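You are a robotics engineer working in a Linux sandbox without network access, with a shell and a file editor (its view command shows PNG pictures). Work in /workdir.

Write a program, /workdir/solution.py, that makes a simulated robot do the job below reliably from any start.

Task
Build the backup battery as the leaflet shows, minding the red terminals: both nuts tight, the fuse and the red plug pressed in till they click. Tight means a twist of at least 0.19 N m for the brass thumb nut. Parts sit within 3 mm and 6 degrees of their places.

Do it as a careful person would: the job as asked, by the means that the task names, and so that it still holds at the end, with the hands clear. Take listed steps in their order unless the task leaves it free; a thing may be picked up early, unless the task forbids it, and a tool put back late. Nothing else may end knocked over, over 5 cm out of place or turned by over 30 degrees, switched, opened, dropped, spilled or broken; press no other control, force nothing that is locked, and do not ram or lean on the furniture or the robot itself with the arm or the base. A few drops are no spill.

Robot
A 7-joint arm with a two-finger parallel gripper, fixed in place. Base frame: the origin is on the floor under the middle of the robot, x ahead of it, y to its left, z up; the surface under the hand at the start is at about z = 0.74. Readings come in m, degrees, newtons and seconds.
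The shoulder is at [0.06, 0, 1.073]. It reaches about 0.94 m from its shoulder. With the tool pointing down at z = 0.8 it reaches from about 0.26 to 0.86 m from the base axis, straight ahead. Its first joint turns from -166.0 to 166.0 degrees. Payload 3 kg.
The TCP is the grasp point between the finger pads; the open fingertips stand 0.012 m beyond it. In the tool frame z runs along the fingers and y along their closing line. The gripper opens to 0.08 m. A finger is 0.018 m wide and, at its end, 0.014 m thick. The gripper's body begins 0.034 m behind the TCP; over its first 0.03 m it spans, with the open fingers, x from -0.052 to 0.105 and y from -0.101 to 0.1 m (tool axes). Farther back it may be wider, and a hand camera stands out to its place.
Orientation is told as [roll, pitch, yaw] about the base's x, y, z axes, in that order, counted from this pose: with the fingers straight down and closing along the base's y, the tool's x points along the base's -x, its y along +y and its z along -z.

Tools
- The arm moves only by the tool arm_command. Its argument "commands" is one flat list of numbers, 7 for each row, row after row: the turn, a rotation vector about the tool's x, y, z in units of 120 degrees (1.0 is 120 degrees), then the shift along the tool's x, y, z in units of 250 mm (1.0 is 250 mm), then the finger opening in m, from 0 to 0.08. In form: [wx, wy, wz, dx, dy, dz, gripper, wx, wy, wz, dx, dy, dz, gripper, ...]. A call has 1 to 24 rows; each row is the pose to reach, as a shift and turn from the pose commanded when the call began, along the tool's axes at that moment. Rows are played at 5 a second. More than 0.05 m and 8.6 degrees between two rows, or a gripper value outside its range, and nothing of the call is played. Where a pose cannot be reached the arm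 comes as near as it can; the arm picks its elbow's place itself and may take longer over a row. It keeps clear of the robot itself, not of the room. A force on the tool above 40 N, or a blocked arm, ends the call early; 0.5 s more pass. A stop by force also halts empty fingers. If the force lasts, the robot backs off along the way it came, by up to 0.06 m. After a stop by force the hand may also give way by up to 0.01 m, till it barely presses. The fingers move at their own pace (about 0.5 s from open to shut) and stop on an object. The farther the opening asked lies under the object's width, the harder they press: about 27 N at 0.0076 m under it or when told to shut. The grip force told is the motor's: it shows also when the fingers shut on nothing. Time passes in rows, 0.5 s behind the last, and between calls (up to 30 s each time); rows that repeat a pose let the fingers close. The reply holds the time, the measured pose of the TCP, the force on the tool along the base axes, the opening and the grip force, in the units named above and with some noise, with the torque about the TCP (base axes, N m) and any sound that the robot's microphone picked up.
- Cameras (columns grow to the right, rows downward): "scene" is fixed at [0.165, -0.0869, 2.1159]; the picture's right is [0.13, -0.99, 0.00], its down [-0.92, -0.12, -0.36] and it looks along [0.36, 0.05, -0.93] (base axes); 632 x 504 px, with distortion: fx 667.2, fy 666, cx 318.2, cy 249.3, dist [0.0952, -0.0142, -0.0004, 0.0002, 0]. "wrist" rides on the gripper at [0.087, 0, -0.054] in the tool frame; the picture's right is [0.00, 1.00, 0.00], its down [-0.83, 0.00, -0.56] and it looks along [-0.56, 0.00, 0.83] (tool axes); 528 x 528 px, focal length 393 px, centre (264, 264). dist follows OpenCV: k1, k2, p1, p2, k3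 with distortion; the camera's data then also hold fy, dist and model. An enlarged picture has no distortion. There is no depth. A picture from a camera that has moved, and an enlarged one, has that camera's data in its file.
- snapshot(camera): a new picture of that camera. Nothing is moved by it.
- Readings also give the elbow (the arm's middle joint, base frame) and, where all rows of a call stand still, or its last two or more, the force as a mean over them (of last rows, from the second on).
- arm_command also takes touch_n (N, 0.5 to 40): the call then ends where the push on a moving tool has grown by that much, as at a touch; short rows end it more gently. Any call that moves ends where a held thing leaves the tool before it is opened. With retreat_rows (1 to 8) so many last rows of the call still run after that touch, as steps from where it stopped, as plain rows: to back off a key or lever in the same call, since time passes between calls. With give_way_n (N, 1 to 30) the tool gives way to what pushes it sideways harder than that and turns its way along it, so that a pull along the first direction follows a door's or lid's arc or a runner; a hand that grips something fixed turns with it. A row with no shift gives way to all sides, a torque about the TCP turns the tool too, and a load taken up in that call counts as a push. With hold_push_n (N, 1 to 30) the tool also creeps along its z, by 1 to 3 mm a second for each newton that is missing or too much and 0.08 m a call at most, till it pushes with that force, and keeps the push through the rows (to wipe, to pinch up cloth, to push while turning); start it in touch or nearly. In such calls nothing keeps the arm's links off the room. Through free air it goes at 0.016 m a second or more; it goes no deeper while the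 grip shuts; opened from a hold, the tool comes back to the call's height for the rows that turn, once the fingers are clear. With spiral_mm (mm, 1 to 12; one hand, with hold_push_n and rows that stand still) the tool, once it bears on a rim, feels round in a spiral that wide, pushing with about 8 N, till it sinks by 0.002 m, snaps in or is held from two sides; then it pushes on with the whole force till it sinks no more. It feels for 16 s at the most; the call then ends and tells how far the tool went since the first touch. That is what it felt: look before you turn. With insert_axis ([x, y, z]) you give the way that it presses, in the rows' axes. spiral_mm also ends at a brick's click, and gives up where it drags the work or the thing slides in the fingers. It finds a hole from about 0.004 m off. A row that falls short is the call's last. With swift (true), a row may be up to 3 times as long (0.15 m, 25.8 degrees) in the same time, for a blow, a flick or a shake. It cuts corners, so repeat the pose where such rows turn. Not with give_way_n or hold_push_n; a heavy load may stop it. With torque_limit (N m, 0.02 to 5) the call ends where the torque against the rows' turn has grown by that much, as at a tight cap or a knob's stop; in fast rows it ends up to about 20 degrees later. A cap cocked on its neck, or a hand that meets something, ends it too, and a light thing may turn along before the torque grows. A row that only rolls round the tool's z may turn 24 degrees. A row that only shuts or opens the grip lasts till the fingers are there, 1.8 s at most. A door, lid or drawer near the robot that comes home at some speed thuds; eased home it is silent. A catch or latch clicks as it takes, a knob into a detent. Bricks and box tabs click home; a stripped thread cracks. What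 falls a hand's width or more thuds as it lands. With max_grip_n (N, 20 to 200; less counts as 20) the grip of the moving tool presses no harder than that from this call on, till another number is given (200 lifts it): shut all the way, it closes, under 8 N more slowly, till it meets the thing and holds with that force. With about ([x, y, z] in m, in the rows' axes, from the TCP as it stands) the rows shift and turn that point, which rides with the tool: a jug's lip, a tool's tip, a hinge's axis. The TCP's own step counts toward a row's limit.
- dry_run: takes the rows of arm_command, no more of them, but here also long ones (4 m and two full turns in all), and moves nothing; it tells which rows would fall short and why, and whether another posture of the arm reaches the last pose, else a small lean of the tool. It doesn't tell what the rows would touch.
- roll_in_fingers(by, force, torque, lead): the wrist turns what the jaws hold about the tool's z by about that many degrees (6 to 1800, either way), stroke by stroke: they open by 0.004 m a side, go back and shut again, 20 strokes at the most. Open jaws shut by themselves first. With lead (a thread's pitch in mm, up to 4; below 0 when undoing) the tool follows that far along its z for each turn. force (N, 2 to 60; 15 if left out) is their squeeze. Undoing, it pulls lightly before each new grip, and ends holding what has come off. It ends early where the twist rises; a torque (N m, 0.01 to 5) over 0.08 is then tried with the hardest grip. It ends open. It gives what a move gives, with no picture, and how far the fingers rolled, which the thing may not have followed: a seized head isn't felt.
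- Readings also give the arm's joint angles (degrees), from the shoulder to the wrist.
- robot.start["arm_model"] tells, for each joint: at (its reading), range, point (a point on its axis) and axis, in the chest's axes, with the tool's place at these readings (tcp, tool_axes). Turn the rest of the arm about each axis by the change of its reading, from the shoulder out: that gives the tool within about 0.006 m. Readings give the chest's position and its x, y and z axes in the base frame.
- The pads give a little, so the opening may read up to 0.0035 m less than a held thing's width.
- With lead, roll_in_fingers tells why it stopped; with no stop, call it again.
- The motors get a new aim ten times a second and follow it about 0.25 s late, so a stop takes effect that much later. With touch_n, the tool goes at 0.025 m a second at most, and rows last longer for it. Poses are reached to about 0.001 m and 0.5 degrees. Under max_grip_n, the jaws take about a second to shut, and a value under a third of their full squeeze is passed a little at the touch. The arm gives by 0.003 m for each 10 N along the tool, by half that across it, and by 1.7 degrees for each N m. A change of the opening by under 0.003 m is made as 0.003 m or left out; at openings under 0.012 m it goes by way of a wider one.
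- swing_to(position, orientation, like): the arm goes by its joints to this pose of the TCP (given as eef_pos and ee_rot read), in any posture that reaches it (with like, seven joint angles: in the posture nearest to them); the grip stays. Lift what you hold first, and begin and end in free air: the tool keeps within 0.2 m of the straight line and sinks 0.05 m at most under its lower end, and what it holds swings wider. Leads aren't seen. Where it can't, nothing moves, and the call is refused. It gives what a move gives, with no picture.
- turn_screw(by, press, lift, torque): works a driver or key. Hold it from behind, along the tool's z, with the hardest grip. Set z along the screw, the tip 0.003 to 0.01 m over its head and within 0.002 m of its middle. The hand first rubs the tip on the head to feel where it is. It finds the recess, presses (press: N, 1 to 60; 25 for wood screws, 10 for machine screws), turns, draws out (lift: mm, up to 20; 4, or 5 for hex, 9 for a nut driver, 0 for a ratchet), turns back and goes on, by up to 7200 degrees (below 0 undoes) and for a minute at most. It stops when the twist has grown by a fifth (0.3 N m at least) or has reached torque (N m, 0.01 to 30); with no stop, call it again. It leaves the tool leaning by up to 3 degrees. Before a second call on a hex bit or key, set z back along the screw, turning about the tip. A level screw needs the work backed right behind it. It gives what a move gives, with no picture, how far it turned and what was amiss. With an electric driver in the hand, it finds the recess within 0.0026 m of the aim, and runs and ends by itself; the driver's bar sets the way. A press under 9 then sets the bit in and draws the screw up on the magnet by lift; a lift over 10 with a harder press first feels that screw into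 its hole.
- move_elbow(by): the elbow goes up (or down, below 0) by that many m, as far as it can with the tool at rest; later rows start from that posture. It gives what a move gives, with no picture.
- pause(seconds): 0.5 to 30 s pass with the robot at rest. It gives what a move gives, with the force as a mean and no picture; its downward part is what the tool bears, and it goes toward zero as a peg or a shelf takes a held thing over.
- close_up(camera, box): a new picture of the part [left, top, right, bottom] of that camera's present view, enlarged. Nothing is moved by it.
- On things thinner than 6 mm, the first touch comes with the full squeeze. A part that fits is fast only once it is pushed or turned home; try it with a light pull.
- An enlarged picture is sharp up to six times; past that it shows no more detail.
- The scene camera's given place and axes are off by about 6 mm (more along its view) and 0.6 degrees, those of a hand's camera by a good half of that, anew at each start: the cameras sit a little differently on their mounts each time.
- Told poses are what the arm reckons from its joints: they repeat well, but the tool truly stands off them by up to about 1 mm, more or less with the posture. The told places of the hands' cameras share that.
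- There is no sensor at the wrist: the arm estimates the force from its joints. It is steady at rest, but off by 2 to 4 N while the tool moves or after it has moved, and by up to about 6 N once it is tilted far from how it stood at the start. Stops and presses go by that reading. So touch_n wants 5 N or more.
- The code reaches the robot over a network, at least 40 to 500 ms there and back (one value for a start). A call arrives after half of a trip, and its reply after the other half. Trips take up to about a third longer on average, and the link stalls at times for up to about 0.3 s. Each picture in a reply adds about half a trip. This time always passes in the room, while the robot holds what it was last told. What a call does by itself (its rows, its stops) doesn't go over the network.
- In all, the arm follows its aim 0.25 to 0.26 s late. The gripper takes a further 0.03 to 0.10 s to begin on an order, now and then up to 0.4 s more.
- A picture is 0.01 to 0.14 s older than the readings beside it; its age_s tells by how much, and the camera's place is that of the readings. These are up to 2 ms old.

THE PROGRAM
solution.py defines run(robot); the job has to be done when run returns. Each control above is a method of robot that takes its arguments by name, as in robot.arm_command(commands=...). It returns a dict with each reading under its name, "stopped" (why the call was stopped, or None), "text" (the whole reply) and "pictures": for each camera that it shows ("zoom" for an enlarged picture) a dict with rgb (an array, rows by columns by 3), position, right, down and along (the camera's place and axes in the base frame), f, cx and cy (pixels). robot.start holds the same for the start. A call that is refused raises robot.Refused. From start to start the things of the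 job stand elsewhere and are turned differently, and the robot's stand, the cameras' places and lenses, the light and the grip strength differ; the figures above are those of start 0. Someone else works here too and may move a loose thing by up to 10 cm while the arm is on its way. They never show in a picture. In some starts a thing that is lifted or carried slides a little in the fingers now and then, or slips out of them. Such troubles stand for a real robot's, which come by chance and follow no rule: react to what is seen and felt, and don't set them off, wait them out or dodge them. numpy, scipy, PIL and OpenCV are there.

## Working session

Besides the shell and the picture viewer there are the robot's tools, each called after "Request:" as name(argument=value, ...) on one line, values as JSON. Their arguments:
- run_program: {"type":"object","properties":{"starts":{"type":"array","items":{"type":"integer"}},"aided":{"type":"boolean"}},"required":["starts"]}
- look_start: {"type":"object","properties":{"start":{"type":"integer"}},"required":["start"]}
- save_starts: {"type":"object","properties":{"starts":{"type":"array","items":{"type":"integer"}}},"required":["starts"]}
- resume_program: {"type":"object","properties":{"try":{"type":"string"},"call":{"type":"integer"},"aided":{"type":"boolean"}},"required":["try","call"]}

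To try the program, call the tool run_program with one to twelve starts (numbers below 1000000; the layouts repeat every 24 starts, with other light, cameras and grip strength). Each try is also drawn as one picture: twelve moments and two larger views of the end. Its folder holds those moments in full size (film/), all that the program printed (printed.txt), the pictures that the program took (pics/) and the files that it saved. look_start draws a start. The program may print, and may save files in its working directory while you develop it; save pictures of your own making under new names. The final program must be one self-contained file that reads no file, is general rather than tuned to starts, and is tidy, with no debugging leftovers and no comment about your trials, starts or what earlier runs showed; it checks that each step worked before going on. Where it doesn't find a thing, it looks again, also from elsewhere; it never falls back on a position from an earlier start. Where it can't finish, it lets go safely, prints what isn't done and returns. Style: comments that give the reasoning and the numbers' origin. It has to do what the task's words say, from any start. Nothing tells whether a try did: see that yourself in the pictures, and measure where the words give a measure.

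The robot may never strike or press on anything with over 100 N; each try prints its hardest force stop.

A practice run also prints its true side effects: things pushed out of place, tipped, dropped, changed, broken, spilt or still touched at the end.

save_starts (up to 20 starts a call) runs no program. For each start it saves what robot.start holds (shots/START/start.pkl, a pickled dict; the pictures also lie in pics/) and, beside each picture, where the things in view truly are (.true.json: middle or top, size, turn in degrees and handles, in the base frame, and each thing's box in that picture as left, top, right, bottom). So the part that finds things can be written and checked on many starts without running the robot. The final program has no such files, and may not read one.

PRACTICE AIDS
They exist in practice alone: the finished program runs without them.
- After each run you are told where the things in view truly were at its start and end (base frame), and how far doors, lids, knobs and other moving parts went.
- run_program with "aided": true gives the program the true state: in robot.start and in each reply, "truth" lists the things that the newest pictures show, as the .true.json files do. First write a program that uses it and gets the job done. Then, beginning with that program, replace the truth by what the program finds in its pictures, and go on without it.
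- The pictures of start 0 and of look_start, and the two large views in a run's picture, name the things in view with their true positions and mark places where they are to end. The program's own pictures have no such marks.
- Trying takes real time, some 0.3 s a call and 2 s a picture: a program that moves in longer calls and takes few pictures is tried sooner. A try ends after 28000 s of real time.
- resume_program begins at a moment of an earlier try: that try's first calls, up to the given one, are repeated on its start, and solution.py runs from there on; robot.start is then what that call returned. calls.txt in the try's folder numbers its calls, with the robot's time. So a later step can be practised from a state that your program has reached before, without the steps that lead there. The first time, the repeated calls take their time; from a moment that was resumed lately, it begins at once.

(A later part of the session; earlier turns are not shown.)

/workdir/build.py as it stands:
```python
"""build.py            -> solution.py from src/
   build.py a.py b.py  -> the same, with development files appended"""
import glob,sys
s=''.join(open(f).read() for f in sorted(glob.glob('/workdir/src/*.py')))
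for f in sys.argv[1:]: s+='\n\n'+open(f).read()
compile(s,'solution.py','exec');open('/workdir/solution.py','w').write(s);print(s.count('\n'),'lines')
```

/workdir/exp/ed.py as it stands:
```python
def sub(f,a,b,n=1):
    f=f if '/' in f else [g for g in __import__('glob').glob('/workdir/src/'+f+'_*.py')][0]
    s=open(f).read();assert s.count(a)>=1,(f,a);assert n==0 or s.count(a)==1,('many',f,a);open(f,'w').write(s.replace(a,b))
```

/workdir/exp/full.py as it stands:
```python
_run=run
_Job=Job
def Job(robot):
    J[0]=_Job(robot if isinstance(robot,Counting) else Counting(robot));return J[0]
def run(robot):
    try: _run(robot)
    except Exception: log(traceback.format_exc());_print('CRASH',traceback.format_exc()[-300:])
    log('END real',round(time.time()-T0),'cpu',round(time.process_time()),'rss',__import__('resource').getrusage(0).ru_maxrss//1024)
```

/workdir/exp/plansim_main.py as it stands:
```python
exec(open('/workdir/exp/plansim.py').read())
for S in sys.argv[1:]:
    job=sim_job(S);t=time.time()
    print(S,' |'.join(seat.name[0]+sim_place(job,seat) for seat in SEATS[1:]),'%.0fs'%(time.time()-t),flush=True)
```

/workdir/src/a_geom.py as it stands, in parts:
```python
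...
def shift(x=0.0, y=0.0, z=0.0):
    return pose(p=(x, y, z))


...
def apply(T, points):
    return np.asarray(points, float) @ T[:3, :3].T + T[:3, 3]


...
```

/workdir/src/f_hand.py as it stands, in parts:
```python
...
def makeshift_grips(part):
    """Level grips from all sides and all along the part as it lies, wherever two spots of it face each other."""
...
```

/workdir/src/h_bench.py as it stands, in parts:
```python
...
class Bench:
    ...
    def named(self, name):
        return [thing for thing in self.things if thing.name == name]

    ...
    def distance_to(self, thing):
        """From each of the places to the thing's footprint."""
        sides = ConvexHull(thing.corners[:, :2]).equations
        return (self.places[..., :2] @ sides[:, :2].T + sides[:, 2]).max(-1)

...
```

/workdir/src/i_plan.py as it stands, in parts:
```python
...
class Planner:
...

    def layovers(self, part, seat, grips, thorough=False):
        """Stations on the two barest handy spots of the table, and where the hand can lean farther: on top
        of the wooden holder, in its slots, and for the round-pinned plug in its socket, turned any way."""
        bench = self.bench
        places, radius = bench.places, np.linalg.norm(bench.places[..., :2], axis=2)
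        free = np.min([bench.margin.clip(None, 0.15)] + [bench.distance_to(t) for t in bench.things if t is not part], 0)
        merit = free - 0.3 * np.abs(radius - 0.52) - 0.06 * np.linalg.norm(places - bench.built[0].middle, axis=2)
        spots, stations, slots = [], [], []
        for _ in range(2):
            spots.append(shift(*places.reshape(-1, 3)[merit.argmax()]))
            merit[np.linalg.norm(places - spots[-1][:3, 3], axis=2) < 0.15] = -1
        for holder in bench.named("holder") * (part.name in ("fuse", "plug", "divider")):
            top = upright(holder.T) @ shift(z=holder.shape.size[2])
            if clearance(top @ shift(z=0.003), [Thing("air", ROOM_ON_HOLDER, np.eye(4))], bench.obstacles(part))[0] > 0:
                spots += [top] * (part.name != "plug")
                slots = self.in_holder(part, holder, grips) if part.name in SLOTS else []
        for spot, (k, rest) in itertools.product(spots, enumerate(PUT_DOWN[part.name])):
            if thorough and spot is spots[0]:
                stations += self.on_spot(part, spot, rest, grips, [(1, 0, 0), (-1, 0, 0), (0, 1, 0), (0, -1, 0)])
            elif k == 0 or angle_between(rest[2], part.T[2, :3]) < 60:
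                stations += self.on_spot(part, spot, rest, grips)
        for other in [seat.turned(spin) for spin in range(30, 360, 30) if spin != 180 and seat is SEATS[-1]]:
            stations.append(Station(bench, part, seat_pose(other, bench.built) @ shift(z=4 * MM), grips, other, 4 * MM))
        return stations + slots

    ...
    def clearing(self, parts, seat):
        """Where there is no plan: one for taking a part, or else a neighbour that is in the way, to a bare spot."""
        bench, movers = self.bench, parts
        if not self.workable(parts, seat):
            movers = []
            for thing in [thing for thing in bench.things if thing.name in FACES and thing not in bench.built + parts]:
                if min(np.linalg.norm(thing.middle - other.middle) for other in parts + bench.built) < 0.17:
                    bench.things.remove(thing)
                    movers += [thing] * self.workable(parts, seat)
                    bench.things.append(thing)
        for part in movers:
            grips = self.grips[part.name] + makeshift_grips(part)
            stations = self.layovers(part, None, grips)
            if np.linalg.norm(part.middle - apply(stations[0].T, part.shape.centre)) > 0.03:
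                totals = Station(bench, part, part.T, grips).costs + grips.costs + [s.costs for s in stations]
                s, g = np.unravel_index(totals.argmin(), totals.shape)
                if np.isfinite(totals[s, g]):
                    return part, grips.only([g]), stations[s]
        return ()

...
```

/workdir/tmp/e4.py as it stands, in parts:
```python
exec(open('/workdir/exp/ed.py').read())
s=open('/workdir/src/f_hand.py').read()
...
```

```bash
cd /workdir && cat src/d_view.py src/c1_shape.py
```

```text
# ---------------------------------------------------------------- pictures

class Optics:
    """What all pictures of the hand camera share."""

    def __init__(self):
        self.mount = np.eye(4)  # the camera's true pose in the axes of its told one
        self.white = None  # the colour of the table top


class View:
    """One picture of the hand camera. cover is what rode with the hand: the fingers and their load."""

    CELL = 2  # colours are judged on squares of this many pixels

    def __init__(self, picture, optics, cover=()):
        self.rgb, self.optics, self.cover = picture["rgb"], optics, list(cover)
        self.size = np.array(self.rgb.shape[1::-1])
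        axes = np.array([picture["right"], picture["down"], picture["along"]], float).T
        self.told = pose(Rotation.from_matrix(axes).as_matrix(), picture["position"])
        self.f, self.middle = float(picture["f"]), np.array([picture["cx"], picture["cy"]], float)
        self.depth = self.claim = None

    @property
    def camera(self):
        return self.told @ self.optics.mount

    @property
    def eye(self):
        return self.camera[:3, 3]

    def pixels(self, local):
        """Points in the camera's axes -> pixels; a pixel's middle is at its number + 0.5."""
        return local[..., :2] / np.maximum(local[..., 2:], 1e-3) * self.f + self.middle

    def project(self, points):
        return self.pixels(apply(inv(self.camera), points))

    def rays(self, uv):
        """Rays through pixels, in the base frame, scaled to unit depth."""
        xy = (np.asarray(uv, float) - self.middle) / self.f
        return np.concatenate([xy, np.ones_like(xy[..., :1])], -1) @ self.camera[:3, :3].T

    def inside(self, uv, border=0.0):
        return ((uv >= border) & (uv < self.size - border)).all(-1)

    @cached_property
    def likeness(self):
        """For each of the SURFACES, how much likelier each square is under it than at large: -1 to 1."""
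        colours = cv2.resize(self.rgb.astype(np.float32), tuple(self.size // self.CELL), interpolation=cv2.INTER_AREA)
        q = np.log(colours / self.optics.white + 0.05)
        x = np.stack([q[..., 0] - q[..., 1], q[..., 2] - q[..., 1], q.max(-1)], -1)
        densities = []
        for _, middle, spread, (uv, ul, vl) in SURFACES.values():
            root = np.linalg.cholesky(np.outer(spread, spread) * [[1, uv, ul], [uv, 1, vl], [ul, vl, 1]])
            densities.append((1 + (((x - middle) @ inv(root).T) ** 2).sum(-1) / 3) ** -3 / np.prod(np.diag(root)))
        mixture = np.tensordot([s[0] for s in SURFACES.values()], densities, 1)
        likeness = (np.clip(np.log(densities / mixture), -2, 2) / 2).astype(np.float32)
        glare = (colours[..., 0] > 245) & (colours[..., 1] > 215)  # any glossy face may mirror a lamp
        for name in GLOSSY:
            likeness[SURFACE_NUMBER[name], glare] = 0.4
        return likeness

    def paint(self, things):
        """Note where the known things stand in the picture, and how well they explain it there."""
        self.depth = np.full(self.likeness.shape[1:], np.inf, np.float32)
        self.claim = np.zeros_like(self.depth)
        for thing in self.cover + list(things):
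            self.add(thing)

    def add(self, thing):
        eye = apply(inv(thing.T), self.eye)
        for solid in thing.shape.solids:
            uv = self.project(apply(thing.T, solid.corners)) / self.CELL
            (u0, v0), (u1, v1) = np.clip([uv.min(0), uv.max(0) + 1], 0, self.depth.shape[::-1]).astype(int)
            if u1 > u0 and v1 > v0:
                grid = (np.stack(np.meshgrid(np.arange(u0, u1), np.arange(v0, v1)), -1) + 0.5) * self.CELL
                toward = self.rays(grid) @ (thing.T[:3, :3] @ solid.normals.T) + 1e-12
                t = (solid.offsets - solid.normals @ eye) / toward
                enter, leave = np.where(toward < 0, t, 0).max(-1), np.where(toward > 0, t, np.inf).min(-1)
                area = np.s_[v0:v1, u0:u1]
                front = (enter < leave) & (enter < self.depth[area])
                self.depth[area][front] = enter[front]
                self.claim[area][front] = self.likeness[SURFACE_NUMBER[solid.colour]][area][front].clip(0)

    def lookup(self, local):
        """For points in the camera's axes: their squares' numbers, and which are in plain sight."""
        uv = self.pixels(local) / self.CELL
        rows, columns = self.depth.shape
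        u, v = uv[..., 0], uv[..., 1]
        inside = (u >= 0) & (u < columns) & (v >= 0) & (v < rows)
        square = np.where(inside, v.astype(int) * columns + u.astype(int), 0)
        return square, inside & (local[..., 2] < self.depth.ravel()[square] + 3 * MM)

    @cached_property
    def smooth(self):
        # The root evens out the contrast between dark and bright parts.
        return cv2.GaussianBlur(np.sqrt((self.rgb.astype(np.float32) + 4) / 255), (0, 0), 0.8)

    def steps(self, uv, normal, reach, count=4):
        """The strongest colour steps on short lines through uv: their offsets (px) and strengths."""
        offsets = np.arange(-reach - 2, reach + 3.0)
        line = uv[:, None] + offsets[:, None] * normal[:, None] - 0.5
        profile = 0
        for aside in (-2, 0, 2):
            at = (line + aside * normal[:, None, ::-1] * (1, -1)).astype(np.float32)
            profile = profile + cv2.remap(self.smooth, at[..., 0], at[..., 1], cv2.INTER_LINEAR,
                                          borderMode=cv2.BORDER_REPLICATE) / 3
        slope = np.linalg.norm(profile[:, 2:] - profile[:, :-2], axis=2)
        before, here, after = slope[:, :-2], slope[:, 1:-1], slope[:, 2:]
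        peak = np.where((here > before) & (here >= after), here, 0)
        place = offsets[2:-2] + 0.5 * (before - after) / np.minimum(before - 2 * here + after, -1e-6)
        best = np.argsort(-peak, axis=1)[:, :count]
        return np.take_along_axis(place, best, 1), np.take_along_axis(peak, best, 1)


# ---------------------------------------------------------------- fitting edges

def hidden(points, eye, others):
    """Which points lie behind one of the other things."""
    result = np.zeros(len(points), bool)
    rays, distance = unit(points - eye), np.linalg.norm(points - eye, axis=1)
    for other in others:
        near = (np.linalg.norm(np.cross(rays, other.middle - eye), axis=1) < other.shape.radius) & ~result
        if near.any():
            depth = other.shape.cast(apply(inv(other.T), eye), rays[near] @ other.T[:3, :3])[0]
            result[near] = depth < distance[near] - MM
    return result


class Outline:
    """The edges of a thing that one view should show, and the steps found within reach (m) of them."""

    FAINT = 0.02  # a step this small is about three times the pictures' grain

    def __init__(self, thing, view, reach, others, count=400):
        shape, T, self.view = thing.shape, thing.T, view
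        self.scale = np.linalg.norm(thing.middle - view.eye) / view.f  # m per pixel
        self.points = np.zeros((0, 3))
        if not view.inside(view.project(thing.middle), -shape.radius / self.scale):
            return
        edge, share = shape.visible_edges(apply(inv(T), view.eye), max(3 * self.scale, 20 * shape.radius / count))
        world = apply(T, shape.edge_points(edge, share))
        keep = view.inside(view.project(world), 4)
        keep[keep] = ~hidden(world[keep], view.eye, view.cover + [o for o in others if o is not thing])
        if keep.sum() < 5:
            return
        self.edge, self.share = edge[keep], share[keep]
        self.points, self.uv = shape.edge_points(self.edge, self.share), view.project(world[keep])
        along = unit(shape.ends[self.edge, 1] - shape.ends[self.edge, 0])
        self.normal = unit(view.project(apply(T, self.points + along * 0.1 * MM)) - self.uv)[:, ::-1] * (1, -1)
        self.found, strength = view.steps(self.uv, self.normal, int(np.clip(reach / self.scale, 3, 60)))
        strength = np.where(strength > 0.15 * strength[:, :1], strength, 0)
        self.strength = strength ** 2 / (strength ** 2 + (2 * self.FAINT) ** 2) * (strength > self.FAINT)
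        self.strength *= self.colouring(thing)

    def colouring(self, thing):
        """How well the colours beside each step suit its edge, 0.2 to 1: where the thing lies they
        should be its own, but for glare, and beyond its outline they should be others."""
        view, shape = self.view, thing.shape
        expected, beside = [], []
        for aside in (-2.5, 2.5):
            rays = view.rays(self.uv + aside * self.normal) @ thing.T[:3, :3]
            depth, solid, _ = shape.cast(apply(inv(thing.T), view.eye), rays)
            expected.append(np.where(np.isfinite(depth), shape.layers[solid], -1)[:, None])
            at = self.uv[:, None] + (self.found[..., None] + aside) * self.normal[:, None]
            beside.append(np.clip(at // view.CELL, 0, view.size // view.CELL - 1).astype(int).T[::-1])
        fits = []
        for own, other, (v, u) in zip(expected, expected[::-1], beside):
            fits.append(np.where(own >= 0, np.clip(0.85 + 0.5 * view.likeness[own, v.T, u.T], 0.45, 1),
                                 np.clip(1.2 - 0.75 * view.likeness[other, v.T, u.T], 0.45, 1)))
        return np.where(self.edge[:, None] < shape.n_solid_edges, fits[0] * fits[1], np.maximum(*fits))

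    def moved(self, local):
        """How far (m) the edges have gone along their lines, with the thing at local in the camera's axes."""
        return ((self.view.pixels(apply(local, self.points)) - self.uv) * self.normal).sum(1) * self.scale

    def match(self, moved, spread):
        """The way (m) from each edge to its likeliest step, and the belief in that."""
        spread = max(spread, 0.7 * self.scale)
        way = self.found * self.scale - moved[:, None]
        belief = self.strength / (1 + (way / spread) ** 2 / 2) ** 2
        best = belief.argmax(1)[:, None]
        return np.take_along_axis(way, best, 1)[:, 0], np.take_along_axis(belief, best, 1)[:, 0]


# How far a fit may plausibly move a thing: turns (degrees), then shifts (mm).
ANYHOW = (15, 15, 15, 10, 10, 10)
ON_TABLE = (0.01, 0.01, 15, 10, 10, 0.01)
MOUNT_SLACK = (0.5, 0.5, 0.5, 4, 4, 4)  # as the camera's data are said to be off


def adjust(things, views, others, spreads, slack, axes=np.eye(3), calibrate=False):
    """Move the things as one piece till their edges lie on those in the views, from coarse spreads (mm)
    to fine; slack counts along the axes. With calibrate each moves by itself, and the camera's mount is
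    fitted too. Returns the share of the edges that were found."""
    optics = views[0].optics
    pivots = [pose(axes, thing.middle) for thing in (things if calibrate else things[:1])]
    pieces = [k * calibrate for k in range(len(things))]
    slack = np.reshape([MOUNT_SLACK if calibrate else (1e-6,) * 6] + [slack] * len(pivots), (-1, 2, 3))
    stiffness = (slack * [[np.pi / 180], [MM]]).ravel() ** -2.0
    x, mount = np.zeros(len(stiffness)), optics.mount
    rests = [inv(pivots[k]) @ thing.T for k, thing in zip(pieces, things)]
    probes = [nudge(e) for e in np.eye(6) * 1e-5]
    for spread in np.array(spreads) * MM:
        terms = []
        for (k, thing, rest), view in itertools.product(zip(pieces, things, rests), views):
            outline = Outline(thing, view, 3 * spread, others)
            if len(outline.points):
                C, A = inv(view.camera), thing.T @ inv(rest)
                J = [outline.moved(inv(p) @ C @ thing.T) for p in probes]
                J += [outline.moved(C @ A @ p @ rest) for p in probes]
                # Neighbouring edge points err alike, so one view counts as 30 points at most.
                weight = min(1, 30 / len(outline.points)) / ((0.2 * MM) ** 2 + (0.6 * outline.scale) ** 2)
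                terms.append((thing, outline, np.array(J).T / 1e-5, np.r_[0:6, 6 * k + 6:6 * k + 12], weight))
        for _ in range(4):
            H, b, beliefs = np.diag(stiffness), -stiffness * x, [np.zeros(10)]
            for thing, outline, J, columns, weight in terms:
                way, belief = outline.match(outline.moved(inv(outline.view.camera) @ thing.T), spread)
                H[np.ix_(columns, columns)] += weight * J.T @ (J * belief[:, None])
                b[columns] += weight * J.T @ (belief * way)
                beliefs.append(belief)
            x += np.linalg.solve(H, b)
            optics.mount = mount @ nudge(x[:6]) if calibrate else mount
            for k, thing, rest in zip(pieces, things, rests):
                thing.T = pivots[k] @ nudge(x[6 * k + 6:6 * k + 12]) @ rest
    return float(np.concatenate(beliefs).mean())

# ---------------------------------------------------------------- shapes

def spiral(count):
    """So many directions, spread evenly."""
    z, a = 1 - (2 * np.arange(count) + 1) / count, np.arange(count) * np.pi * (3 - 5 ** 0.5)
    return np.stack([np.sqrt(1 - z * z) * np.cos(a), np.sqrt(1 - z * z) * np.sin(a), z], 1)


DIRECTIONS = spiral(200)


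class Solid:
    """A convex piece: rings of corners (mm, anticlockwise) stacked along z."""

    def __init__(self, rings, colour):
        self.rings, self.colour = np.array(rings, float), colour
        levels, k = self.rings.shape[:2]
        self.corners = self.rings.reshape(-1, 3) * MM
        at = np.arange(levels * k).reshape(levels, k)
        self.faces = [[at[l, i], at[l, (i + 1) % k], at[l + 1, (i + 1) % k], at[l + 1, i]]
                      for l in range(levels - 1) for i in range(k)] + [list(at[0, ::-1]), list(at[-1])]
        polygons = [self.corners[f] for f in self.faces]
        self.normals = unit([np.cross(p, np.roll(p, -1, 0)).sum(0) for p in polygons])
        self.offsets = np.array([n @ p[0] for n, p in zip(self.normals, polygons)])
        owner = {(a, b): n for n, f in enumerate(self.faces) for a, b in zip(f, f[1:] + f[:1])}
        self.edges = np.array([(a, b, n, owner[b, a]) for (a, b), n in owner.items() if a < b])

    def moved(self, T):
        return Solid(apply(T, self.rings * MM) / MM, self.colour)

    def boxes(self):
        """Boxes that fill it, each as its middle and three half edges: one, or four for a round piece."""
        z = unit(self.rings[-1].mean(0) - self.rings[0].mean(0))
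        x = unit(self.rings[0, 1] - self.rings[0, 0])
        axes = np.array([x, np.cross(z, x), z])
        low, high = (self.corners @ axes.T).min(0), (self.corners @ axes.T).max(0)
        middle, half = (low + high) / 2 @ axes, (high - low) / 2
        if self.rings.shape[1] == 4 or half[0] < 4 * MM:
            return [np.vstack([middle, axes * half[:, None]])]
        return [np.vstack([middle, rz(a) @ axes * (half * (0.96, 0.4, 1))[:, None]]) for a in (0, 45, 90, 135)]


def rectangle(x0, x1, y0, y1, z):
    return [(x0, y0, z), (x1, y0, z), (x1, y1, z), (x0, y1, z)]


def circle(x, y, r, z):
    a = np.linspace(0, 2 * np.pi, 24, endpoint=False)
    r = r * 1.006  # a 24-gon this much wider has the circle's mean radius
    return np.stack([x + r * np.cos(a), y + r * np.sin(a), np.full(24, float(z))], 1)


def chamfered(z0, z1, foot, top):
    """(height, inset) of the rings of a piece with chamfers at its foot and top."""
    return [(z0, foot)] * bool(foot) + [(z0 + foot, 0), (z1 - top, 0)] + [(z1, top)] * bool(top)


def block(colour, x, y, width, depth, z0, z1, foot=0, top=0):
    return Solid([rectangle(x - width / 2 + c, x + width / 2 - c, y - depth / 2 + c, y + depth / 2 - c, z)
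                  for z, c in chamfered(z0, z1, foot, top)], colour)


def peg(colour, x, y, diameter, z0, z1, foot=0, top=0):
    return Solid([circle(x, y, diameter / 2 - c, z) for z, c in chamfered(z0, z1, foot, top)], colour)


def hole(x, y, diameter, z, facing=1):
    return circle(x, y, diameter / 2, z), (0, 0, facing)


def slot(x, y, width, depth, z):
    return rectangle(x - width / 2, x + width / 2, y - depth / 2, y + depth / 2, z), (0, 0, 1)


class Shape:
    """A rigid thing: convex solids, and the rims of holes drawn on their faces."""

    def __init__(self, solids, rims=()):
        self.solids = solids
        self.normals = np.concatenate([s.normals for s in solids])
        self.offsets = np.concatenate([s.offsets for s in solids])
        self.first = np.cumsum([0] + [len(s.normals) for s in solids[:-1]])
        self.layers = np.array([SURFACE_NUMBER[s.colour] for s in solids])
        self.corners = np.concatenate([s.corners for s in solids])
        low, high = self.corners.min(0), self.corners.max(0)
        self.centre, self.size = (low + high) / 2, high - low
        self.radius = float(np.linalg.norm(self.corners - self.centre, axis=1).max())
        ends = [s.corners[s.edges[:, :2]] for s in solids]
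        sides = [s.normals[s.edges[:, 2:]] for s in solids]
        self.n_solid_edges = sum(len(e) for e in ends)
        for ring, normal in rims:
            ring = np.array(ring, float) * MM
            ends.append(np.stack([ring, np.roll(ring, -1, 0)], 1))
            sides.append(np.tile(np.array(normal, float), (len(ring), 2, 1)))
        self.ends, self.sides = np.concatenate(ends), np.concatenate(sides)
        self.creased = (self.sides[:, 0] * self.sides[:, 1]).sum(1) < 0.93  # over 21 degrees
        self.creased[self.n_solid_edges:] = True
        self.boxes = np.concatenate([s.boxes() for s in solids])
        self.hull = ConvexHull(self.corners)
        self.tips = self.corners[self.hull.vertices] - self.centre

    @cached_property
    def mass_centre(self):
        return np.average([s.corners.mean(0) for s in self.solids], 0, [ConvexHull(s.corners).volume for s in self.solids])

    def toppling(self, rest, axis):
        """By how many degrees it can be tipped from the rest about the level axis till it would fall over."""
        R = turn(np.radians(np.arange(3, 90))[:, None] * axis) @ rest
        heights = -(R[:, 2] @ (self.corners - self.mass_centre).T).min(1)
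        return 3 + np.append(np.diff(heights) < 0, True).argmax()

    @cached_property
    def rests(self):
        """The turns that lay the shape on each of the large faces of its hull."""
        normals, offsets = self.hull.equations[:, :3], self.hull.equations[:, 3]
        exits = (DIRECTIONS @ normals.T / -(offsets + normals @ self.centre)).argmax(1)
        _, face, count = np.unique(normals[exits].round(3) + 0.0, axis=0, return_index=True, return_counts=True)
        return np.array([tipping(n, -UP) for n in normals[exits[face[count >= 3]]]])

    @cached_property
    def patches(self):
        """Some 300 surface points, their surfaces' numbers, and the area that each shows to the DIRECTIONS."""
        fans = [np.array([s.corners[[f[0], f[i], f[i + 1]]] for f in s.faces for i in range(1, len(f) - 1)])
                for s in self.solids]
        spans = [np.cross(t[:, 1] - t[:, 0], t[:, 2] - t[:, 0]) / 2 for t in fans]
        totals = np.array([np.linalg.norm(s, axis=1).sum() for s in spans])
        counts = np.ceil(360 * totals ** 0.7 / (totals ** 0.7).sum()).astype(int)  # small solids get extra
        points, normals = [], []
        for t, span, total, n in zip(fans, spans, totals, counts):
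            k = np.searchsorted(np.cumsum(np.linalg.norm(span, axis=1)), (np.arange(n) + 0.5) / n * total)
            u, v = np.sqrt((np.arange(n) + 0.5) * 0.755 % 1)[:, None], ((np.arange(n) + 0.5) * 0.57 % 1)[:, None]
            points.append(t[k, 0] * (1 - u) + t[k, 1] * u * (1 - v) + t[k, 2] * u * v)
            normals.append(unit(span[k]))
        points, normals = np.concatenate(points), np.concatenate(normals)
        shown = np.clip(DIRECTIONS @ normals.T, 0, None) * np.repeat(totals / counts, counts)
        for d, row in zip(DIRECTIONS, shown):
            live = row > 0
            row[live] *= np.isinf(self.cast((points + 0.05 * MM * normals)[live], np.tile(d, (live.sum(), 1)))[0])
        keep = shown.any(0)
        return points[keep], np.repeat(self.layers, counts)[keep], shown[:, keep]

    def cast(self, origins, rays):
        """Where each ray first enters the shape (inf if never), with the solid and the face."""
        toward = rays @ self.normals.T
        toward = np.where(np.abs(toward) < 1e-12, 1e-12, toward)
        t = (self.offsets - np.atleast_2d(origins) @ self.normals.T) / toward
        entries = np.where(toward < 0, t, -np.inf)
        enter = np.maximum.reduceat(entries, self.first, axis=1)
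        leave = np.minimum.reduceat(np.where(toward > 0, t, np.inf), self.first, axis=1)
        enter = np.where((enter < leave) & (leave > 0), enter, np.inf)
        depth = enter.min(1)
        return depth, enter.argmin(1), (entries == depth[:, None]).argmax(1)

    def visible_edges(self, eye, spacing):
        """Points, about spacing apart, on the edges that show from the eye: their edges' numbers
        and their shares of the way along."""
        facing = ((eye - self.ends[:, :1]) * self.sides).sum(2) > 0
        live = np.nonzero(np.where(self.creased, facing.any(1), facing[:, 0] != facing[:, 1]))[0]
        along = self.ends[live, 1] - self.ends[live, 0]
        length = np.linalg.norm(np.cross(along, unit(self.ends[live, 0] - eye)), axis=1)
        total = np.cumsum(length)
        marks = np.arange(spacing / 2, total[-1], spacing)
        k = np.searchsorted(total, marks)
        edge, share = live[k], 1 - (total[k] - marks) / length[k]
        points = self.edge_points(edge, share)
        # Rays just to each side tell whether the edge is hidden, or a mere seam in one face.
        rays, distance = unit(points - eye), np.linalg.norm(points - eye, axis=1)
        aside = unit(np.cross(along[k], rays)) * 0.1 * MM
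        (d1, s1, f1), (d2, s2, f2) = (self.cast(eye, unit(points + a - eye)) for a in (aside, -aside))
        seam = (np.isfinite(d1 + d2) & (self.layers[s1] == self.layers[s2]) & (edge < self.n_solid_edges)
                & ((self.normals[f1] * self.normals[f2]).sum(1) > 0.999) & (np.maximum(d1, d2) < distance + MM))
        keep = (np.minimum(d1, d2) > distance - 1.2 * MM) & ~seam
        return edge[keep], share[keep]

    def edge_points(self, edge, share):
        return self.ends[edge, 0] + (self.ends[edge, 1] - self.ends[edge, 0]) * share[:, None]



class Thing:
    """A shape at a pose."""

    def __init__(self, name, shape, T):
        self.name, self.shape, self.T = name, shape, T
        self.views = []  # those taken of it since it last moved

    @property
    def middle(self):
        return apply(self.T, self.shape.centre)

    @property
    def lift(self):
        """The height of its lowest point over the table."""
        return float(self.corners[:, 2].min()) - TABLE

    @property
    def corners(self):
        return apply(self.T, self.shape.tips + self.shape.centre)

    def at(self, T):
        return Thing(self.name, self.shape, T)


def joined(things, T):
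    """The things as one shape, in the axes of T."""
    return Shape([solid.moved(inv(T) @ thing.T) for thing in things for solid in thing.shape.solids])
```

```bash
cd /workdir && cp -r src src_v5 && cat > tmp/e1.py <<'EOF'
exec(open('/workdir/exp/ed.py').read())
sub('i','''    def layovers(self, part, seat, grips, thorough=False):
        """Stations on the two barest handy spots of the table, and where the hand can lean farther: on top
        of the wooden holder, in its slots, and for the round-pinned plug in its socket, turned any way."""
        bench = self.bench
        places, radius = bench.places, np.linalg.norm(bench.places[..., :2], axis=2)
        free = np.min([bench.margin.clip(None, 0.15)] + [bench.distance_to(t) for t in bench.things if t is not part], 0)
        merit = free - 0.3 * np.abs(radius - 0.52) - 0.06 * np.linalg.norm(places - bench.built[0].middle, axis=2)
        spots, stations, slots = [], [], []
        for _ in range(2):
            spots.append(shift(*places.reshape(-1, 3)[merit.argmax()]))
            merit[np.linalg.norm(places - spots[-1][:3, 3], axis=2) < 0.15] = -1
        for holder in bench.named("holder") * (part.name in ("fuse", "plug", "divider")):
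''','''    def bare_spots(self, part):
        """The two barest handy spots of the table."""
        bench, spots = self.bench, []
        places, radius = bench.places, np.linalg.norm(bench.places[..., :2], axis=2)
        free = np.min([bench.margin.clip(None, 0.15)] + [bench.distance_to(t) for t in bench.things if t is not part], 0)
        merit = free - 0.3 * np.abs(radius - 0.52) - 0.06 * np.linalg.norm(places - bench.built[0].middle, axis=2)
        for _ in range(2):
            spots.append(shift(*places.reshape(-1, 3)[merit.argmax()]))
            merit[np.linalg.norm(places - spots[-1][:3, 3], axis=2) < 0.15] = -1
        return spots

    def layovers(self, part, seat, grips, thorough=False):
        """Stations on bare spots, and on the way to a seat also where the hand can lean farther: on top of
        the wooden holder, in its slots, and for the round-pinned plug in its socket, turned any way."""
        bench, spots, stations, slots = self.bench, self.bare_spots(part), [], []
        for holder in bench.named("holder") * bool(seat and part.name in ("fuse", "plug", "divider")):
''')
sub('i','''            grips = self.grips[part.name] + makeshift_grips(part)
            stations = self.layovers(part, None, grips)
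            if np.linalg.norm(part.middle - apply(stations[0].T, part.shape.centre)) > 0.03:
''','''            if all(np.linalg.norm((part.middle - spot[:3, 3])[:2]) > 0.03 for spot in self.bare_spots(part)):
                grips = self.grips[part.name] + makeshift_grips(part)
                stations = self.layovers(part, None, grips)
''')
EOF
python3 tmp/e1.py && export OMP_NUM_THREADS=1 && (timeout 550 python3 exp/plansim_main.py 24 25 26 27 28 29 > tmp/ps1.txt 2>&1 & timeout 550 python3 exp/plansim_main.py 30 31 32 33 34 35 > tmp/ps2.txt 2>&1; wait; cat tmp/ps1.txt tmp/ps2.txt)
```

```text
24 c 18>18 |c 6>6 |c 6>6 |c 12>12 |d 0>0 |d 0>0 |d 0>0 |l 12>12 |l 6>6[0] 12>12 |l 0>0[0] 12>12 |l 40>40[28] 16>12 |n 6>6 |n 12>12 |f 24>66 |p 30>78 23s
25 c 18>18 |c 6>6 |c 6>6 |c 12>12[0] 18>18 |d 0>0 |d 18>18 |d 36>36(drop 25) |l 11>12 |l 12>12 |l 12>12 |l 4>0 |n 0>0 |n 0>0 |f 30>60slot0[0] 0>0 |p 30>70slot8[0] 6>6 29s
26 c 18>18 |c 6>6 |c 6>6 |c 18>18 |d 0>0 |d 0>0 |d 0>0 |l 12>12 |l 12>12 |l 12>12 |l 16>12 |n 0>0 |n 0>0 |f 24>66 |p 24>68slot16[0] 6>6 20s
27 c 18>18 |c 6>6 |c 12>12 |c 18>18 |d 0>0 |d 0>0 |d 0>0 |l 12>12 |l 12>12 |l 12>12[0] 12>12 |l 2>0 |n 0>0 |n SLIDE [-14. -32.   0.] z163 lean0 4s 24>24 |f 6>6[90] 24>66 |p 30>78 22s
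28 c 18>18 |c 6>6 |c 18>18 |c 18>18 |d 0>0 |d 6>6 |d 18>18 |l 12>12 |l 12>12 |l 18>18 |l 16>12 |n 0>0 |n 15>15M[0] 0>0 |f 24>66 |p 30>78 28s
29 c 18>18 |c 6>6 |c 6>6 |c 0>0[0] 18>18 |d 0>0 |d 0>0 |d 0>0 |l 12>12 |l 12>12 |l 12>12 |l 8>36 |n 0>0 |n 3>6 |f 18>72 |p 0>0[108] 30>78 28s
30 c 18>18 |c 6>6 |c 6>6 |c 18>18 |d 0>0 |d 0>0 |d 0>0 |l 12>12 |l 12>12 |l 10>6[0] 12>12 |l 16>12 |n 0>0 |n 0>0 |f 18>18[90]H 42>48 |p 0>0[108] 30>78S(drop 4) 6>6 51s
31 c 18>18 |c 6>6 |c 6>6 |c 18>18 |d 0>0 |d 0>0 |d 0>0 |l 12>12 |l 12>12 |l 11>12[90] 54>36[0] 12>12 |l 10>18 |n 0>0 |n 2>0 |f 15>15M[90]H 24>66 |p 18>18[108] 30>78 47s
32 c 18>18 |c 6>6 |c 6>6 |c 18>18 |d 0>0 |d 0>0 |d 0>0 |l 12>12 |l 12>12 |l 6>6 |l 32>36[28] 16>12 |n 4>0 |n 23>30 |f 15>15M[90]H 42>48 |p 30>70slot8[0] 6>6 32s
33 c 18>18 |c 6>6 |c 6>6 |c 18>18 |d 0>0 |d 6>6 |d 30>30 |l 12>12 |l 12>12 |l 12>12 |l 7>6 |n 0>0 |n 6>6 |f 0>0[90]H 42>48 |p 0>0[108] 30>78 26s
34 c 18>18 |c 6>6 |c 24>24[0] 6>6 |c 12>12[0] 18>18 |d 0>0 |d 0>0 |d 0>0 |l 12>12 |l 12>12 |l SLIDE [-11. -33.   0.] z107 lean35 3s 24>24 |l 20>30 |n 0>0 |n 0>0 |f 24>66 |p 30>78 19s
35 c 18>18 |c 6>6 |c 6>6 |c 18>18 |d 0>0 |d 0>0 |d 0>0 |l 12>12 |l 12>12 |l 13>12 |l 36>38[28] 16>12 |n 0>0 |n 3>0 |f 24>66 |p 30>78 11s
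```

```bash
cd /workdir && grep -h "END real" runs/031_*/log.txt; python3 build.py exp/devrun.py exp/hooks.py exp/full.py
```

```text
[ 177  280.4] END real 321 cpu 61 rss 390
[ 878 1333.6] END real 1551 cpu 110 rss 489
[ 544  764.8] END real 962 cpu 294 rss 536
[1002 1463.2] END real 1644 cpu 134 rss 418
[ 655  901.1] END real 1297 cpu 334 rss 522
[1263 2144.6] END real 2448 cpu 220 rss 409
2431 lines
```

Request:
run_program(starts=[24,26,29,30,32,33])

```text
start 24: the program ran to its end; ended at 1354 s after 930 calls; force stops 0; side effects: none; picture: runs/032_start24/film.png
truly, at the start (base frame, m): battery frame middle [0.643, -0.114, 0.821], turned -88.0 degrees; blue battery cell middle [0.622, 0.325, 0.79], turned -75.0 degrees; blue battery cell middle [0.581, 0.107, 0.79], turned 83.0 degrees; blue battery cell middle [0.762, 0.168, 0.79], turned -168.0 degrees; blue battery cell middle [0.578, 0.268, 0.79], turned 90.0 degrees; green cell divider middle [0.669, 0.163, 0.796], turned -85.0 degrees; orange cell link middle [0.48, -0.413, 0.753], turned -171.0 degrees; green cell divider middle [0.673, 0.121, 0.796], turned -85.0 degrees; orange cell link middle [0.74, -0.192, 0.753], turned -6.0 degrees; green cell divider middle [0.676, 0.084, 0.796], turned -85.0 degrees; orange cell link middle [0.756, -0.143, 0.753], turned -152.0 degrees; black battery lid middle [0.877, -0.243, 0.764], turned -4.0 degrees; brass thumb nut middle [0.59, 0.016, 0.748], turned -86.0 degrees; brass thumb nut middle [0.556, -0.122, 0.748], turned -64.0 degrees; yellow fuse middle [0.641, 0.019, 0.744], turned -65.0 degrees; red isolator plug middle [0.461, -0.355, 0.749], turned 105.0 degrees
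truly, at the end (base frame, m): battery frame middle [0.645, -0.113, 0.821], turned -90.0 degrees; black battery lid middle [0.644, -0.113, 0.878], turned -89.0 degrees; brass thumb nut middle [0.645, -0.182, 0.893], turned -3.0 degrees; brass thumb nut middle [0.644, -0.044, 0.893], turned 178.0 degrees; yellow fuse middle [0.645, -0.077, 0.903], turned 90.0 degrees; red isolator plug middle [0.645, -0.149, 0.906], turned -89.0 degrees; link board middle [0.58, -0.26, 0.747], turned -90.0 degrees; lid rest middle [0.715, -0.325, 0.756], turned -90.0 degrees; fuse block middle [0.615, -0.37, 0.748], turned -90.0 degrees; divider rack middle [0.673, 0.123, 0.755], turned -85.0 degrees
the right nut: the nut lies otherwise than it seemed
the right nut: the nut lies otherwise than it seemed
The battery is built.

start 26: the program ran to its end; ended at 1420 s after 916 calls; force stops 0; side effects: none; picture: runs/032_start26/film.png
truly, at the start (base frame, m): battery frame middle [0.645, -0.022, 0.821], turned -77.0 degrees; blue battery cell middle [0.42, 0.315, 0.79], turned 7.0 degrees; blue battery cell middle [0.571, 0.252, 0.79], turned 2.0 degrees; blue battery cell middle [0.76, 0.183, 0.79], turned -144.0 degrees; blue battery cell middle [0.758, 0.028, 0.79], turned -159.0 degrees; green cell divider middle [0.641, 0.229, 0.796], turned -80.0 degrees; orange cell link middle [0.512, 0.078, 0.753], turned -39.0 degrees; green cell divider middle [0.648, 0.187, 0.796], turned -80.0 degrees; orange cell link middle [0.438, -0.056, 0.753], turned -98.0 degrees; green cell divider middle [0.655, 0.15, 0.796], turned -80.0 degrees; orange cell link middle [0.458, -0.374, 0.753], turned -161.0 degrees; black battery lid middle [0.799, -0.205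, 0.764], turned -96.0 degrees; brass thumb nut middle [0.473, -0.283, 0.748], turned -80.0 degrees; brass thumb nut middle [0.526, -0.024, 0.748], turned -142.0 degrees; yellow fuse middle [0.496, -0.414, 0.744], turned 173.0 degrees; red isolator plug middle [0.614, -0.425, 0.749], turned 93.0 degrees
truly, at the end (base frame, m): battery frame middle [0.641, -0.022, 0.821], turned -77.0 degrees; black battery lid middle [0.641, -0.023, 0.878], turned -78.0 degrees; brass thumb nut middle [0.656, -0.09, 0.893], turned -76.0 degrees; brass thumb nut middle [0.626, 0.045, 0.893], turned 130.0 degrees; yellow fuse middle [0.634, 0.013, 0.903], turned 102.0 degrees; red isolator plug middle [0.649, -0.058, 0.906], turned -78.0 degrees; link board middle [0.58, -0.21, 0.747], turned -90.0 degrees; lid rest middle [0.715, -0.275, 0.756], turned -90.0 degrees; divider rack middle [0.648, 0.188, 0.755], turned -80.0 degrees; fuse block middle [0.615, -0.32, 0.748], turned -90.0 degrees
the right nut: the nut lies otherwise than it seemed
The battery is built.

start 29: the program ran to its end; ended at 1439 s after 1047 calls; force stops 0; side effects: none; picture: runs/032_start29/film.png
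truly, at the start (base frame, m): battery frame middle [0.475, 0.504, 0.821], turned -43.0 degrees; blue battery cell middle [0.247, 0.384, 0.79], turned 19.0 degrees; blue battery cell middle [0.389, 0.734, 0.79], turned 46.0 degrees; blue battery cell middle [0.398, 0.421, 0.79], turned 133.0 degrees; blue battery cell middle [0.159, 0.586, 0.79], turned 86.0 degrees; green cell divider middle [0.232, 0.643, 0.796], turned -17.0 degrees; orange cell link middle [0.26, 0.482, 0.753], turned 87.0 degrees; green cell divider middle [0.272, 0.63, 0.796], turned -17.0 degrees; orange cell link middle [0.565, 0.155, 0.753], turned -180.0 degrees; green cell divider middle [0.308, 0.619, 0.796], turned -17.0 degrees; orange cell link middle [0.711, 0.204, 0.753], turned -55.0 degrees; black battery lid middle [0.569, 0.625, 0.764], turned 126.0 degrees; brass thumb nut middle [0.364, 0.353, 0.748], turned 139.0 degrees; brass thumb nut middle [0.655, 0.124, 0.748], turned -122.0 degrees; yellow fuse middle [0.519, 0.234, 0.744], turned -110.0 degrees; red isolator plug middle [0.426, 0.352, 0.749], turned -121.0 degrees
truly, at the end (base frame, m): battery frame middle [0.475, 0.506, 0.821], turned -44.0 degrees; blue battery cell middle [0.508, 0.474, 0.799], turned 136.0 degrees; blue battery cell middle [0.465, 0.517, 0.799], turned 136.0 degrees; blue battery cell middle [0.443, 0.538, 0.799], turned -44.0 degrees; blue battery cell middle [0.487, 0.495, 0.799], turned -44.0 degrees; black battery lid middle [0.477, 0.506, 0.878], turned -44.0 degrees; brass thumb nut middle [0.426, 0.554, 0.893], turned 18.0 degrees; brass thumb nut middle [0.525, 0.457, 0.893], turned -149.0 degrees; yellow fuse middle [0.451, 0.531, 0.903], turned 136.0 degrees; red isolator plug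 middle [0.502, 0.481, 0.906], turned -44.0 degrees; link board middle [0.559, 0.332, 0.747], turned -45.0 degrees; lid rest middle [0.7, 0.382, 0.756], turned -45.0 degrees; fuse block middle [0.661, 0.279, 0.748], turned -45.0 degrees; divider rack middle [0.271, 0.631, 0.755], turned -17.0 degrees
cell 3: the cell slipped out of the fingers
cell 2: a nut lies 0.001 m from where it was
the left nut: the nut slipped out of the fingers
the plug: the plug slipped out of the fingers
The battery is built.

start 30: the program ran to its end; ended at 1378 s after 962 calls; force stops 0; side effects: none; picture: runs/032_start30/film.png
truly, at the start (base frame, m): battery frame middle [0.42, 0.361, 0.821], turned 52.0 degrees; blue battery cell middle [0.274, 0.432, 0.79], turned 101.0 degrees; blue battery cell middle [0.242, 0.75, 0.79], turned -9.0 degrees; blue battery cell middle [0.264, 0.572, 0.79], turned 127.0 degrees; blue battery cell middle [0.19, 0.471, 0.79], turned -90.0 degrees; green cell divider middle [0.325, 0.689, 0.796], turned -49.0 degrees; orange cell link middle [0.466, 0.603, 0.753], turned -70.0 degrees; green cell divider middle [0.353, 0.656, 0.796], turned -49.0 degrees; orange cell link middle [0.585, 0.537, 0.753], turned 108.0 degrees; green cell divider middle [0.377, 0.628, 0.796], turned -49.0 degrees; orange cell link middle [0.573, 0.398, 0.758], turned -8.0 degrees; black battery lid middle [0.784, 0.402, 0.764], turned -45.0 degrees; brass thumb nut middle [0.398, 0.52, 0.748], turned 175.0 degrees; brass thumb nut middle [0.639, 0.124, 0.748], turned -1.0 degrees; yellow fuse middle [0.655, 0.587, 0.744], turned -121.0 degrees; red isolator plug middle [0.544, 0.574, 0.749], turned -76.0 degrees
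truly, at the end (base frame, m): battery frame middle [0.421, 0.361, 0.821], turned 51.0 degrees; black battery lid middle [0.422, 0.36, 0.878], turned 51.0 degrees; brass thumb nut middle [0.464, 0.414, 0.893], turned 39.0 degrees; brass thumb nut middle [0.378, 0.307, 0.893], turned -37.0 degrees; yellow fuse middle [0.4, 0.332, 0.903], turned 51.0 degrees; red isolator plug middle [0.445, 0.388, 0.906], turned 51.0 degrees; link board middle [0.559, 0.332, 0.747], turned -45.0 degrees; fuse block middle [0.661, 0.279, 0.748], turned -45.0 degrees; lid rest middle [0.696, 0.378, 0.756], turned -43.0 degrees; divider rack middle [0.352, 0.657, 0.755], turned -49.0 degrees
The battery is built.

start 32: the program ran to its end; ended at 1189 s after 926 calls; force stops 0; side effects: none; picture: runs/032_start32/film.png
truly, at the start (base frame, m): battery frame middle [0.532, 0.563, 0.821], turned 38.0 degrees; blue battery cell middle [0.548, 0.368, 0.79], turned 125.0 degrees; blue battery cell middle [0.187, 0.59, 0.79], turned 57.0 degrees; blue battery cell middle [0.454, 0.315, 0.79], turned 144.0 degrees; blue battery cell middle [0.267, 0.575, 0.79], turned 143.0 degrees; green cell divider middle [0.353, 0.671, 0.796], turned -74.0 degrees; orange cell link middle [0.523, 0.267, 0.757], turned -56.0 degrees; green cell divider middle [0.365, 0.63, 0.796], turned -74.0 degrees; orange cell link middle [0.661, 0.527, 0.753], turned 71.0 degrees; green cell divider middle [0.375, 0.594, 0.796], turned -74.0 degrees; orange cell link middle [0.661, 0.128, 0.753], turned 135.0 degrees; black battery lid middle [0.822, 0.371, 0.769], turned -157.0 degrees; brass thumb nut middle [0.635, 0.475, 0.748], turned 104.0 degrees; brass thumb nut middle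 [0.877, 0.26, 0.748], turned -134.0 degrees; yellow fuse middle [0.427, 0.434, 0.744], turned 144.0 degrees; red isolator plug middle [0.616, 0.407, 0.749], turned -164.0 degrees
truly, at the end (base frame, m): battery frame middle [0.527, 0.569, 0.821], turned 37.0 degrees; blue battery cell middle [0.538, 0.578, 0.799], turned 37.0 degrees; blue battery cell middle [0.563, 0.597, 0.799], turned -143.0 degrees; blue battery cell middle [0.514, 0.56, 0.799], turned -143.0 degrees; blue battery cell middle [0.49, 0.542, 0.799], turned 37.0 degrees; green cell divider middle [0.501, 0.551, 0.813], turned -143.0 degrees; orange cell link middle [0.512, 0.537, 0.853], turned -143.0 degrees; green cell divider middle [0.525, 0.569, 0.813], turned -143.0 degrees; orange cell link middle [0.56, 0.573, 0.853], turned -143.0 degrees; green cell divider middle [0.55, 0.588, 0.813], turned 37.0 degrees; black battery lid middle [0.526, 0.569, 0.878], turned 37.0 degrees; brass thumb nut middle [0.472, 0.527, 0.893], turned 155.0 degrees; brass thumb nut middle [0.581, 0.61, 0.893], turned -119.0 degrees; yellow fuse middle [0.497, 0.548, 0.903], turned -142.0 degrees; red isolator plug middle [0.554, 0.591, 0.906], turned -143.0 degrees; divider rack middle [0.364, 0.632, 0.755], turned -74.0 degrees
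The battery is built.

start 33: the program ran to its end; ended at 1359 s after 926 calls; force stops 0; side effects: none; picture: runs/032_start33/film.png
truly, at the start (base frame, m): battery frame middle [0.477, 0.271, 0.821], turned 13.0 degrees; blue battery cell middle [0.5, 0.566, 0.79], turned -177.0 degrees; blue battery cell middle [0.763, 0.395, 0.79], turned 138.0 degrees; blue battery cell middle [0.759, 0.263, 0.79], turned 9.0 degrees; blue battery cell middle [0.451, 0.462, 0.79], turned 47.0 degrees; green cell divider middle [0.652, 0.588, 0.796], turned -76.0 degrees; orange cell link middle [0.629, 0.228, 0.753], turned 27.0 degrees; green cell divider middle [0.662, 0.547, 0.796], turned -76.0 degrees; orange cell link middle [0.5, -0.014, 0.753], turned -70.0 degrees; green cell divider middle [0.672, 0.511, 0.796], turned -76.0 degrees; orange cell link middle [0.68, 0.332, 0.753], turned 150.0 degrees; black battery lid middle [0.763, 0.168, 0.779], turned 6.0 degrees; brass thumb nut middle [0.427, 0.105, 0.748], turned 82.0 degrees; brass thumb nut middle [0.69, -0.053, 0.748], turned -120.0 degrees; yellow fuse middle [0.658, 0.151, 0.744], turned -2.0 degrees; red isolator plug middle [0.822, 0.042, 0.749], turned 25.0 degrees
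truly, at the end (base frame, m): battery frame middle [0.477, 0.272, 0.821], turned 12.0 degrees; blue battery cell middle [0.521, 0.282, 0.799], turned -168.0 degrees; blue battery cell middle [0.432, 0.261, 0.799], turned 12.0 degrees; black battery lid middle [0.478, 0.272, 0.878], turned 12.0 degrees; brass thumb nut middle [0.544, 0.286, 0.893], turned 35.0 degrees; yellow fuse middle [0.442, 0.265, 0.903], turned -167.0 degrees; red isolator plug middle [0.513, 0.28, 0.906], turned 12.0 degrees; link board middle [0.58, 0.14, 0.747], turned -90.0 degrees; fuse block middle [0.615, 0.03, 0.748], turned -90.0 degrees; lid rest middle [0.715, 0.075, 0.756], turned -90.0 degrees; divider rack middle [0.662, 0.548, 0.755], turned -76.0 degrees
the left divider: the divider lies otherwise than it seemed
the right nut: the nut lies otherwise than it seemed
The battery is built.
```

```bash
cd /workdir && cp -r src src_v6 && grep -h "END real" runs/032_*/log.txt; for s in 24 26 29 30 32 33; do echo == $s; grep -E "PRINT|REFUSED|SITS NOT|VERIFY.*False|recover|found" runs/032_start$s/log.txt | cut -c1-170; done
```

```text
[ 930 1353.7] END real 1348 cpu 168 rss 450
[ 916 1420.3] END real 1394 cpu 159 rss 399
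[1047 1439.3] END real 1434 cpu 169 rss 432
[ 962 1378.4] END real 1369 cpu 139 rss 413
[ 925 1189.4] END real 1237 cpu 114 rss 400
[ 925 1358.8] END real 1325 cpu 144 rss 429
== 24
[ 669  964.0] PRINT the right nut: the nut lies otherwise than it seemed
[ 676 1001.2] PRINT the right nut: the nut lies otherwise than it seemed
[ 930 1353.7] PRINT The battery is built.
== 26
[ 261  390.3]   SITS NOT [-8.73  0.35  0.74]mm [-0.14  5.76  0.14]deg
[ 620  977.9] PRINT the right nut: the nut lies otherwise than it seemed
[ 916 1420.3] PRINT The battery is built.
== 29
[  94  134.8]   recover cell [0.25 0.38 0.79] shows (np.float64(0.7203388086165506), np.float64(0.6750860518407586))
[ 103  145.4]   found [0.25 0.38 0.79] [0.72 0.57] lift -0.0 tilt 0
[ 103  145.4] PRINT cell 3: the cell slipped out of the fingers
[ 161  224.0]   recover nut [0.36 0.35 0.75] shows (np.float64(-0.4215390977877203), np.float64(1.1301499144903884))
[ 170  235.4]   found [0.36 0.35 0.75] [0.72 0.75] lift -0.0 tilt 0
[ 170  235.4] PRINT cell 2: a nut lies 0.001 m from where it was
[ 491  635.9]   recover nut [0.64 0.23 0.75] shows (np.float64(0.0), np.float64(0.0))
[ 500  647.0]   found [0.75 0.27 0.75] [0.75 0.69] lift -0.0 tilt 180
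[ 500  647.0] PRINT the left nut: the nut slipped out of the fingers
[ 676  937.9]   recover nut [0.24 0.44 0.75] shows (np.float64(0.0), np.float64(0.0))
[ 686  949.0]   found [0.24 0.45 0.75] [0.51 0.59] lift -0.0 tilt 90
[ 767 1027.5]   SITS NOT [ 0.23 -2.04  9.24]mm [ 0.5   0.09 -0.15]deg
[ 957 1317.0]   recover plug [0.32 0.42 0.75] shows (np.float64(0.0), np.float64(0.0))
[ 966 1330.0]   found [0.45 0.4  0.75] [0.9  0.61] lift -0.0 tilt 108
[ 966 1330.0] PRINT the plug: the plug slipped out of the fingers
[1047 1439.3] PRINT The battery is built.
== 30
[ 962 1378.4] PRINT The battery is built.
== 32
[ 416  522.7]    REFUSED swing_to it found no way there; nothing moved {'position': [0.21524006815222962, 0.4651827299902534, 1.0355093558140749], 'orientation': [30.1647
[ 918 1181.0]   SITS NOT [-4.81  0.17  6.72]mm [-0.07  2.42  0.16]deg
[ 925 1189.4] PRINT The battery is built.
== 33
[ 201  285.6] PRINT the left divider: the divider lies otherwise than it seemed
[ 290  405.2]    REFUSED swing_to it found no way there; nothing moved {'position': [0.5029728265926667, 0.27578227886849005, 1.0254309739162006], 'orientation': [-0.4081
[ 607  888.0] PRINT the right nut: the nut lies otherwise than it seemed
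[ 755 1126.4]   SITS NOT [ 0.33 -0.26  3.04]mm [-0.38  0.05 -0.6 ]deg
[ 827 1221.8]   SITS NOT [0.53 0.1  9.39]mm [-1.06 -0.61  0.02]deg
[ 925 1358.8] PRINT The battery is built.
```

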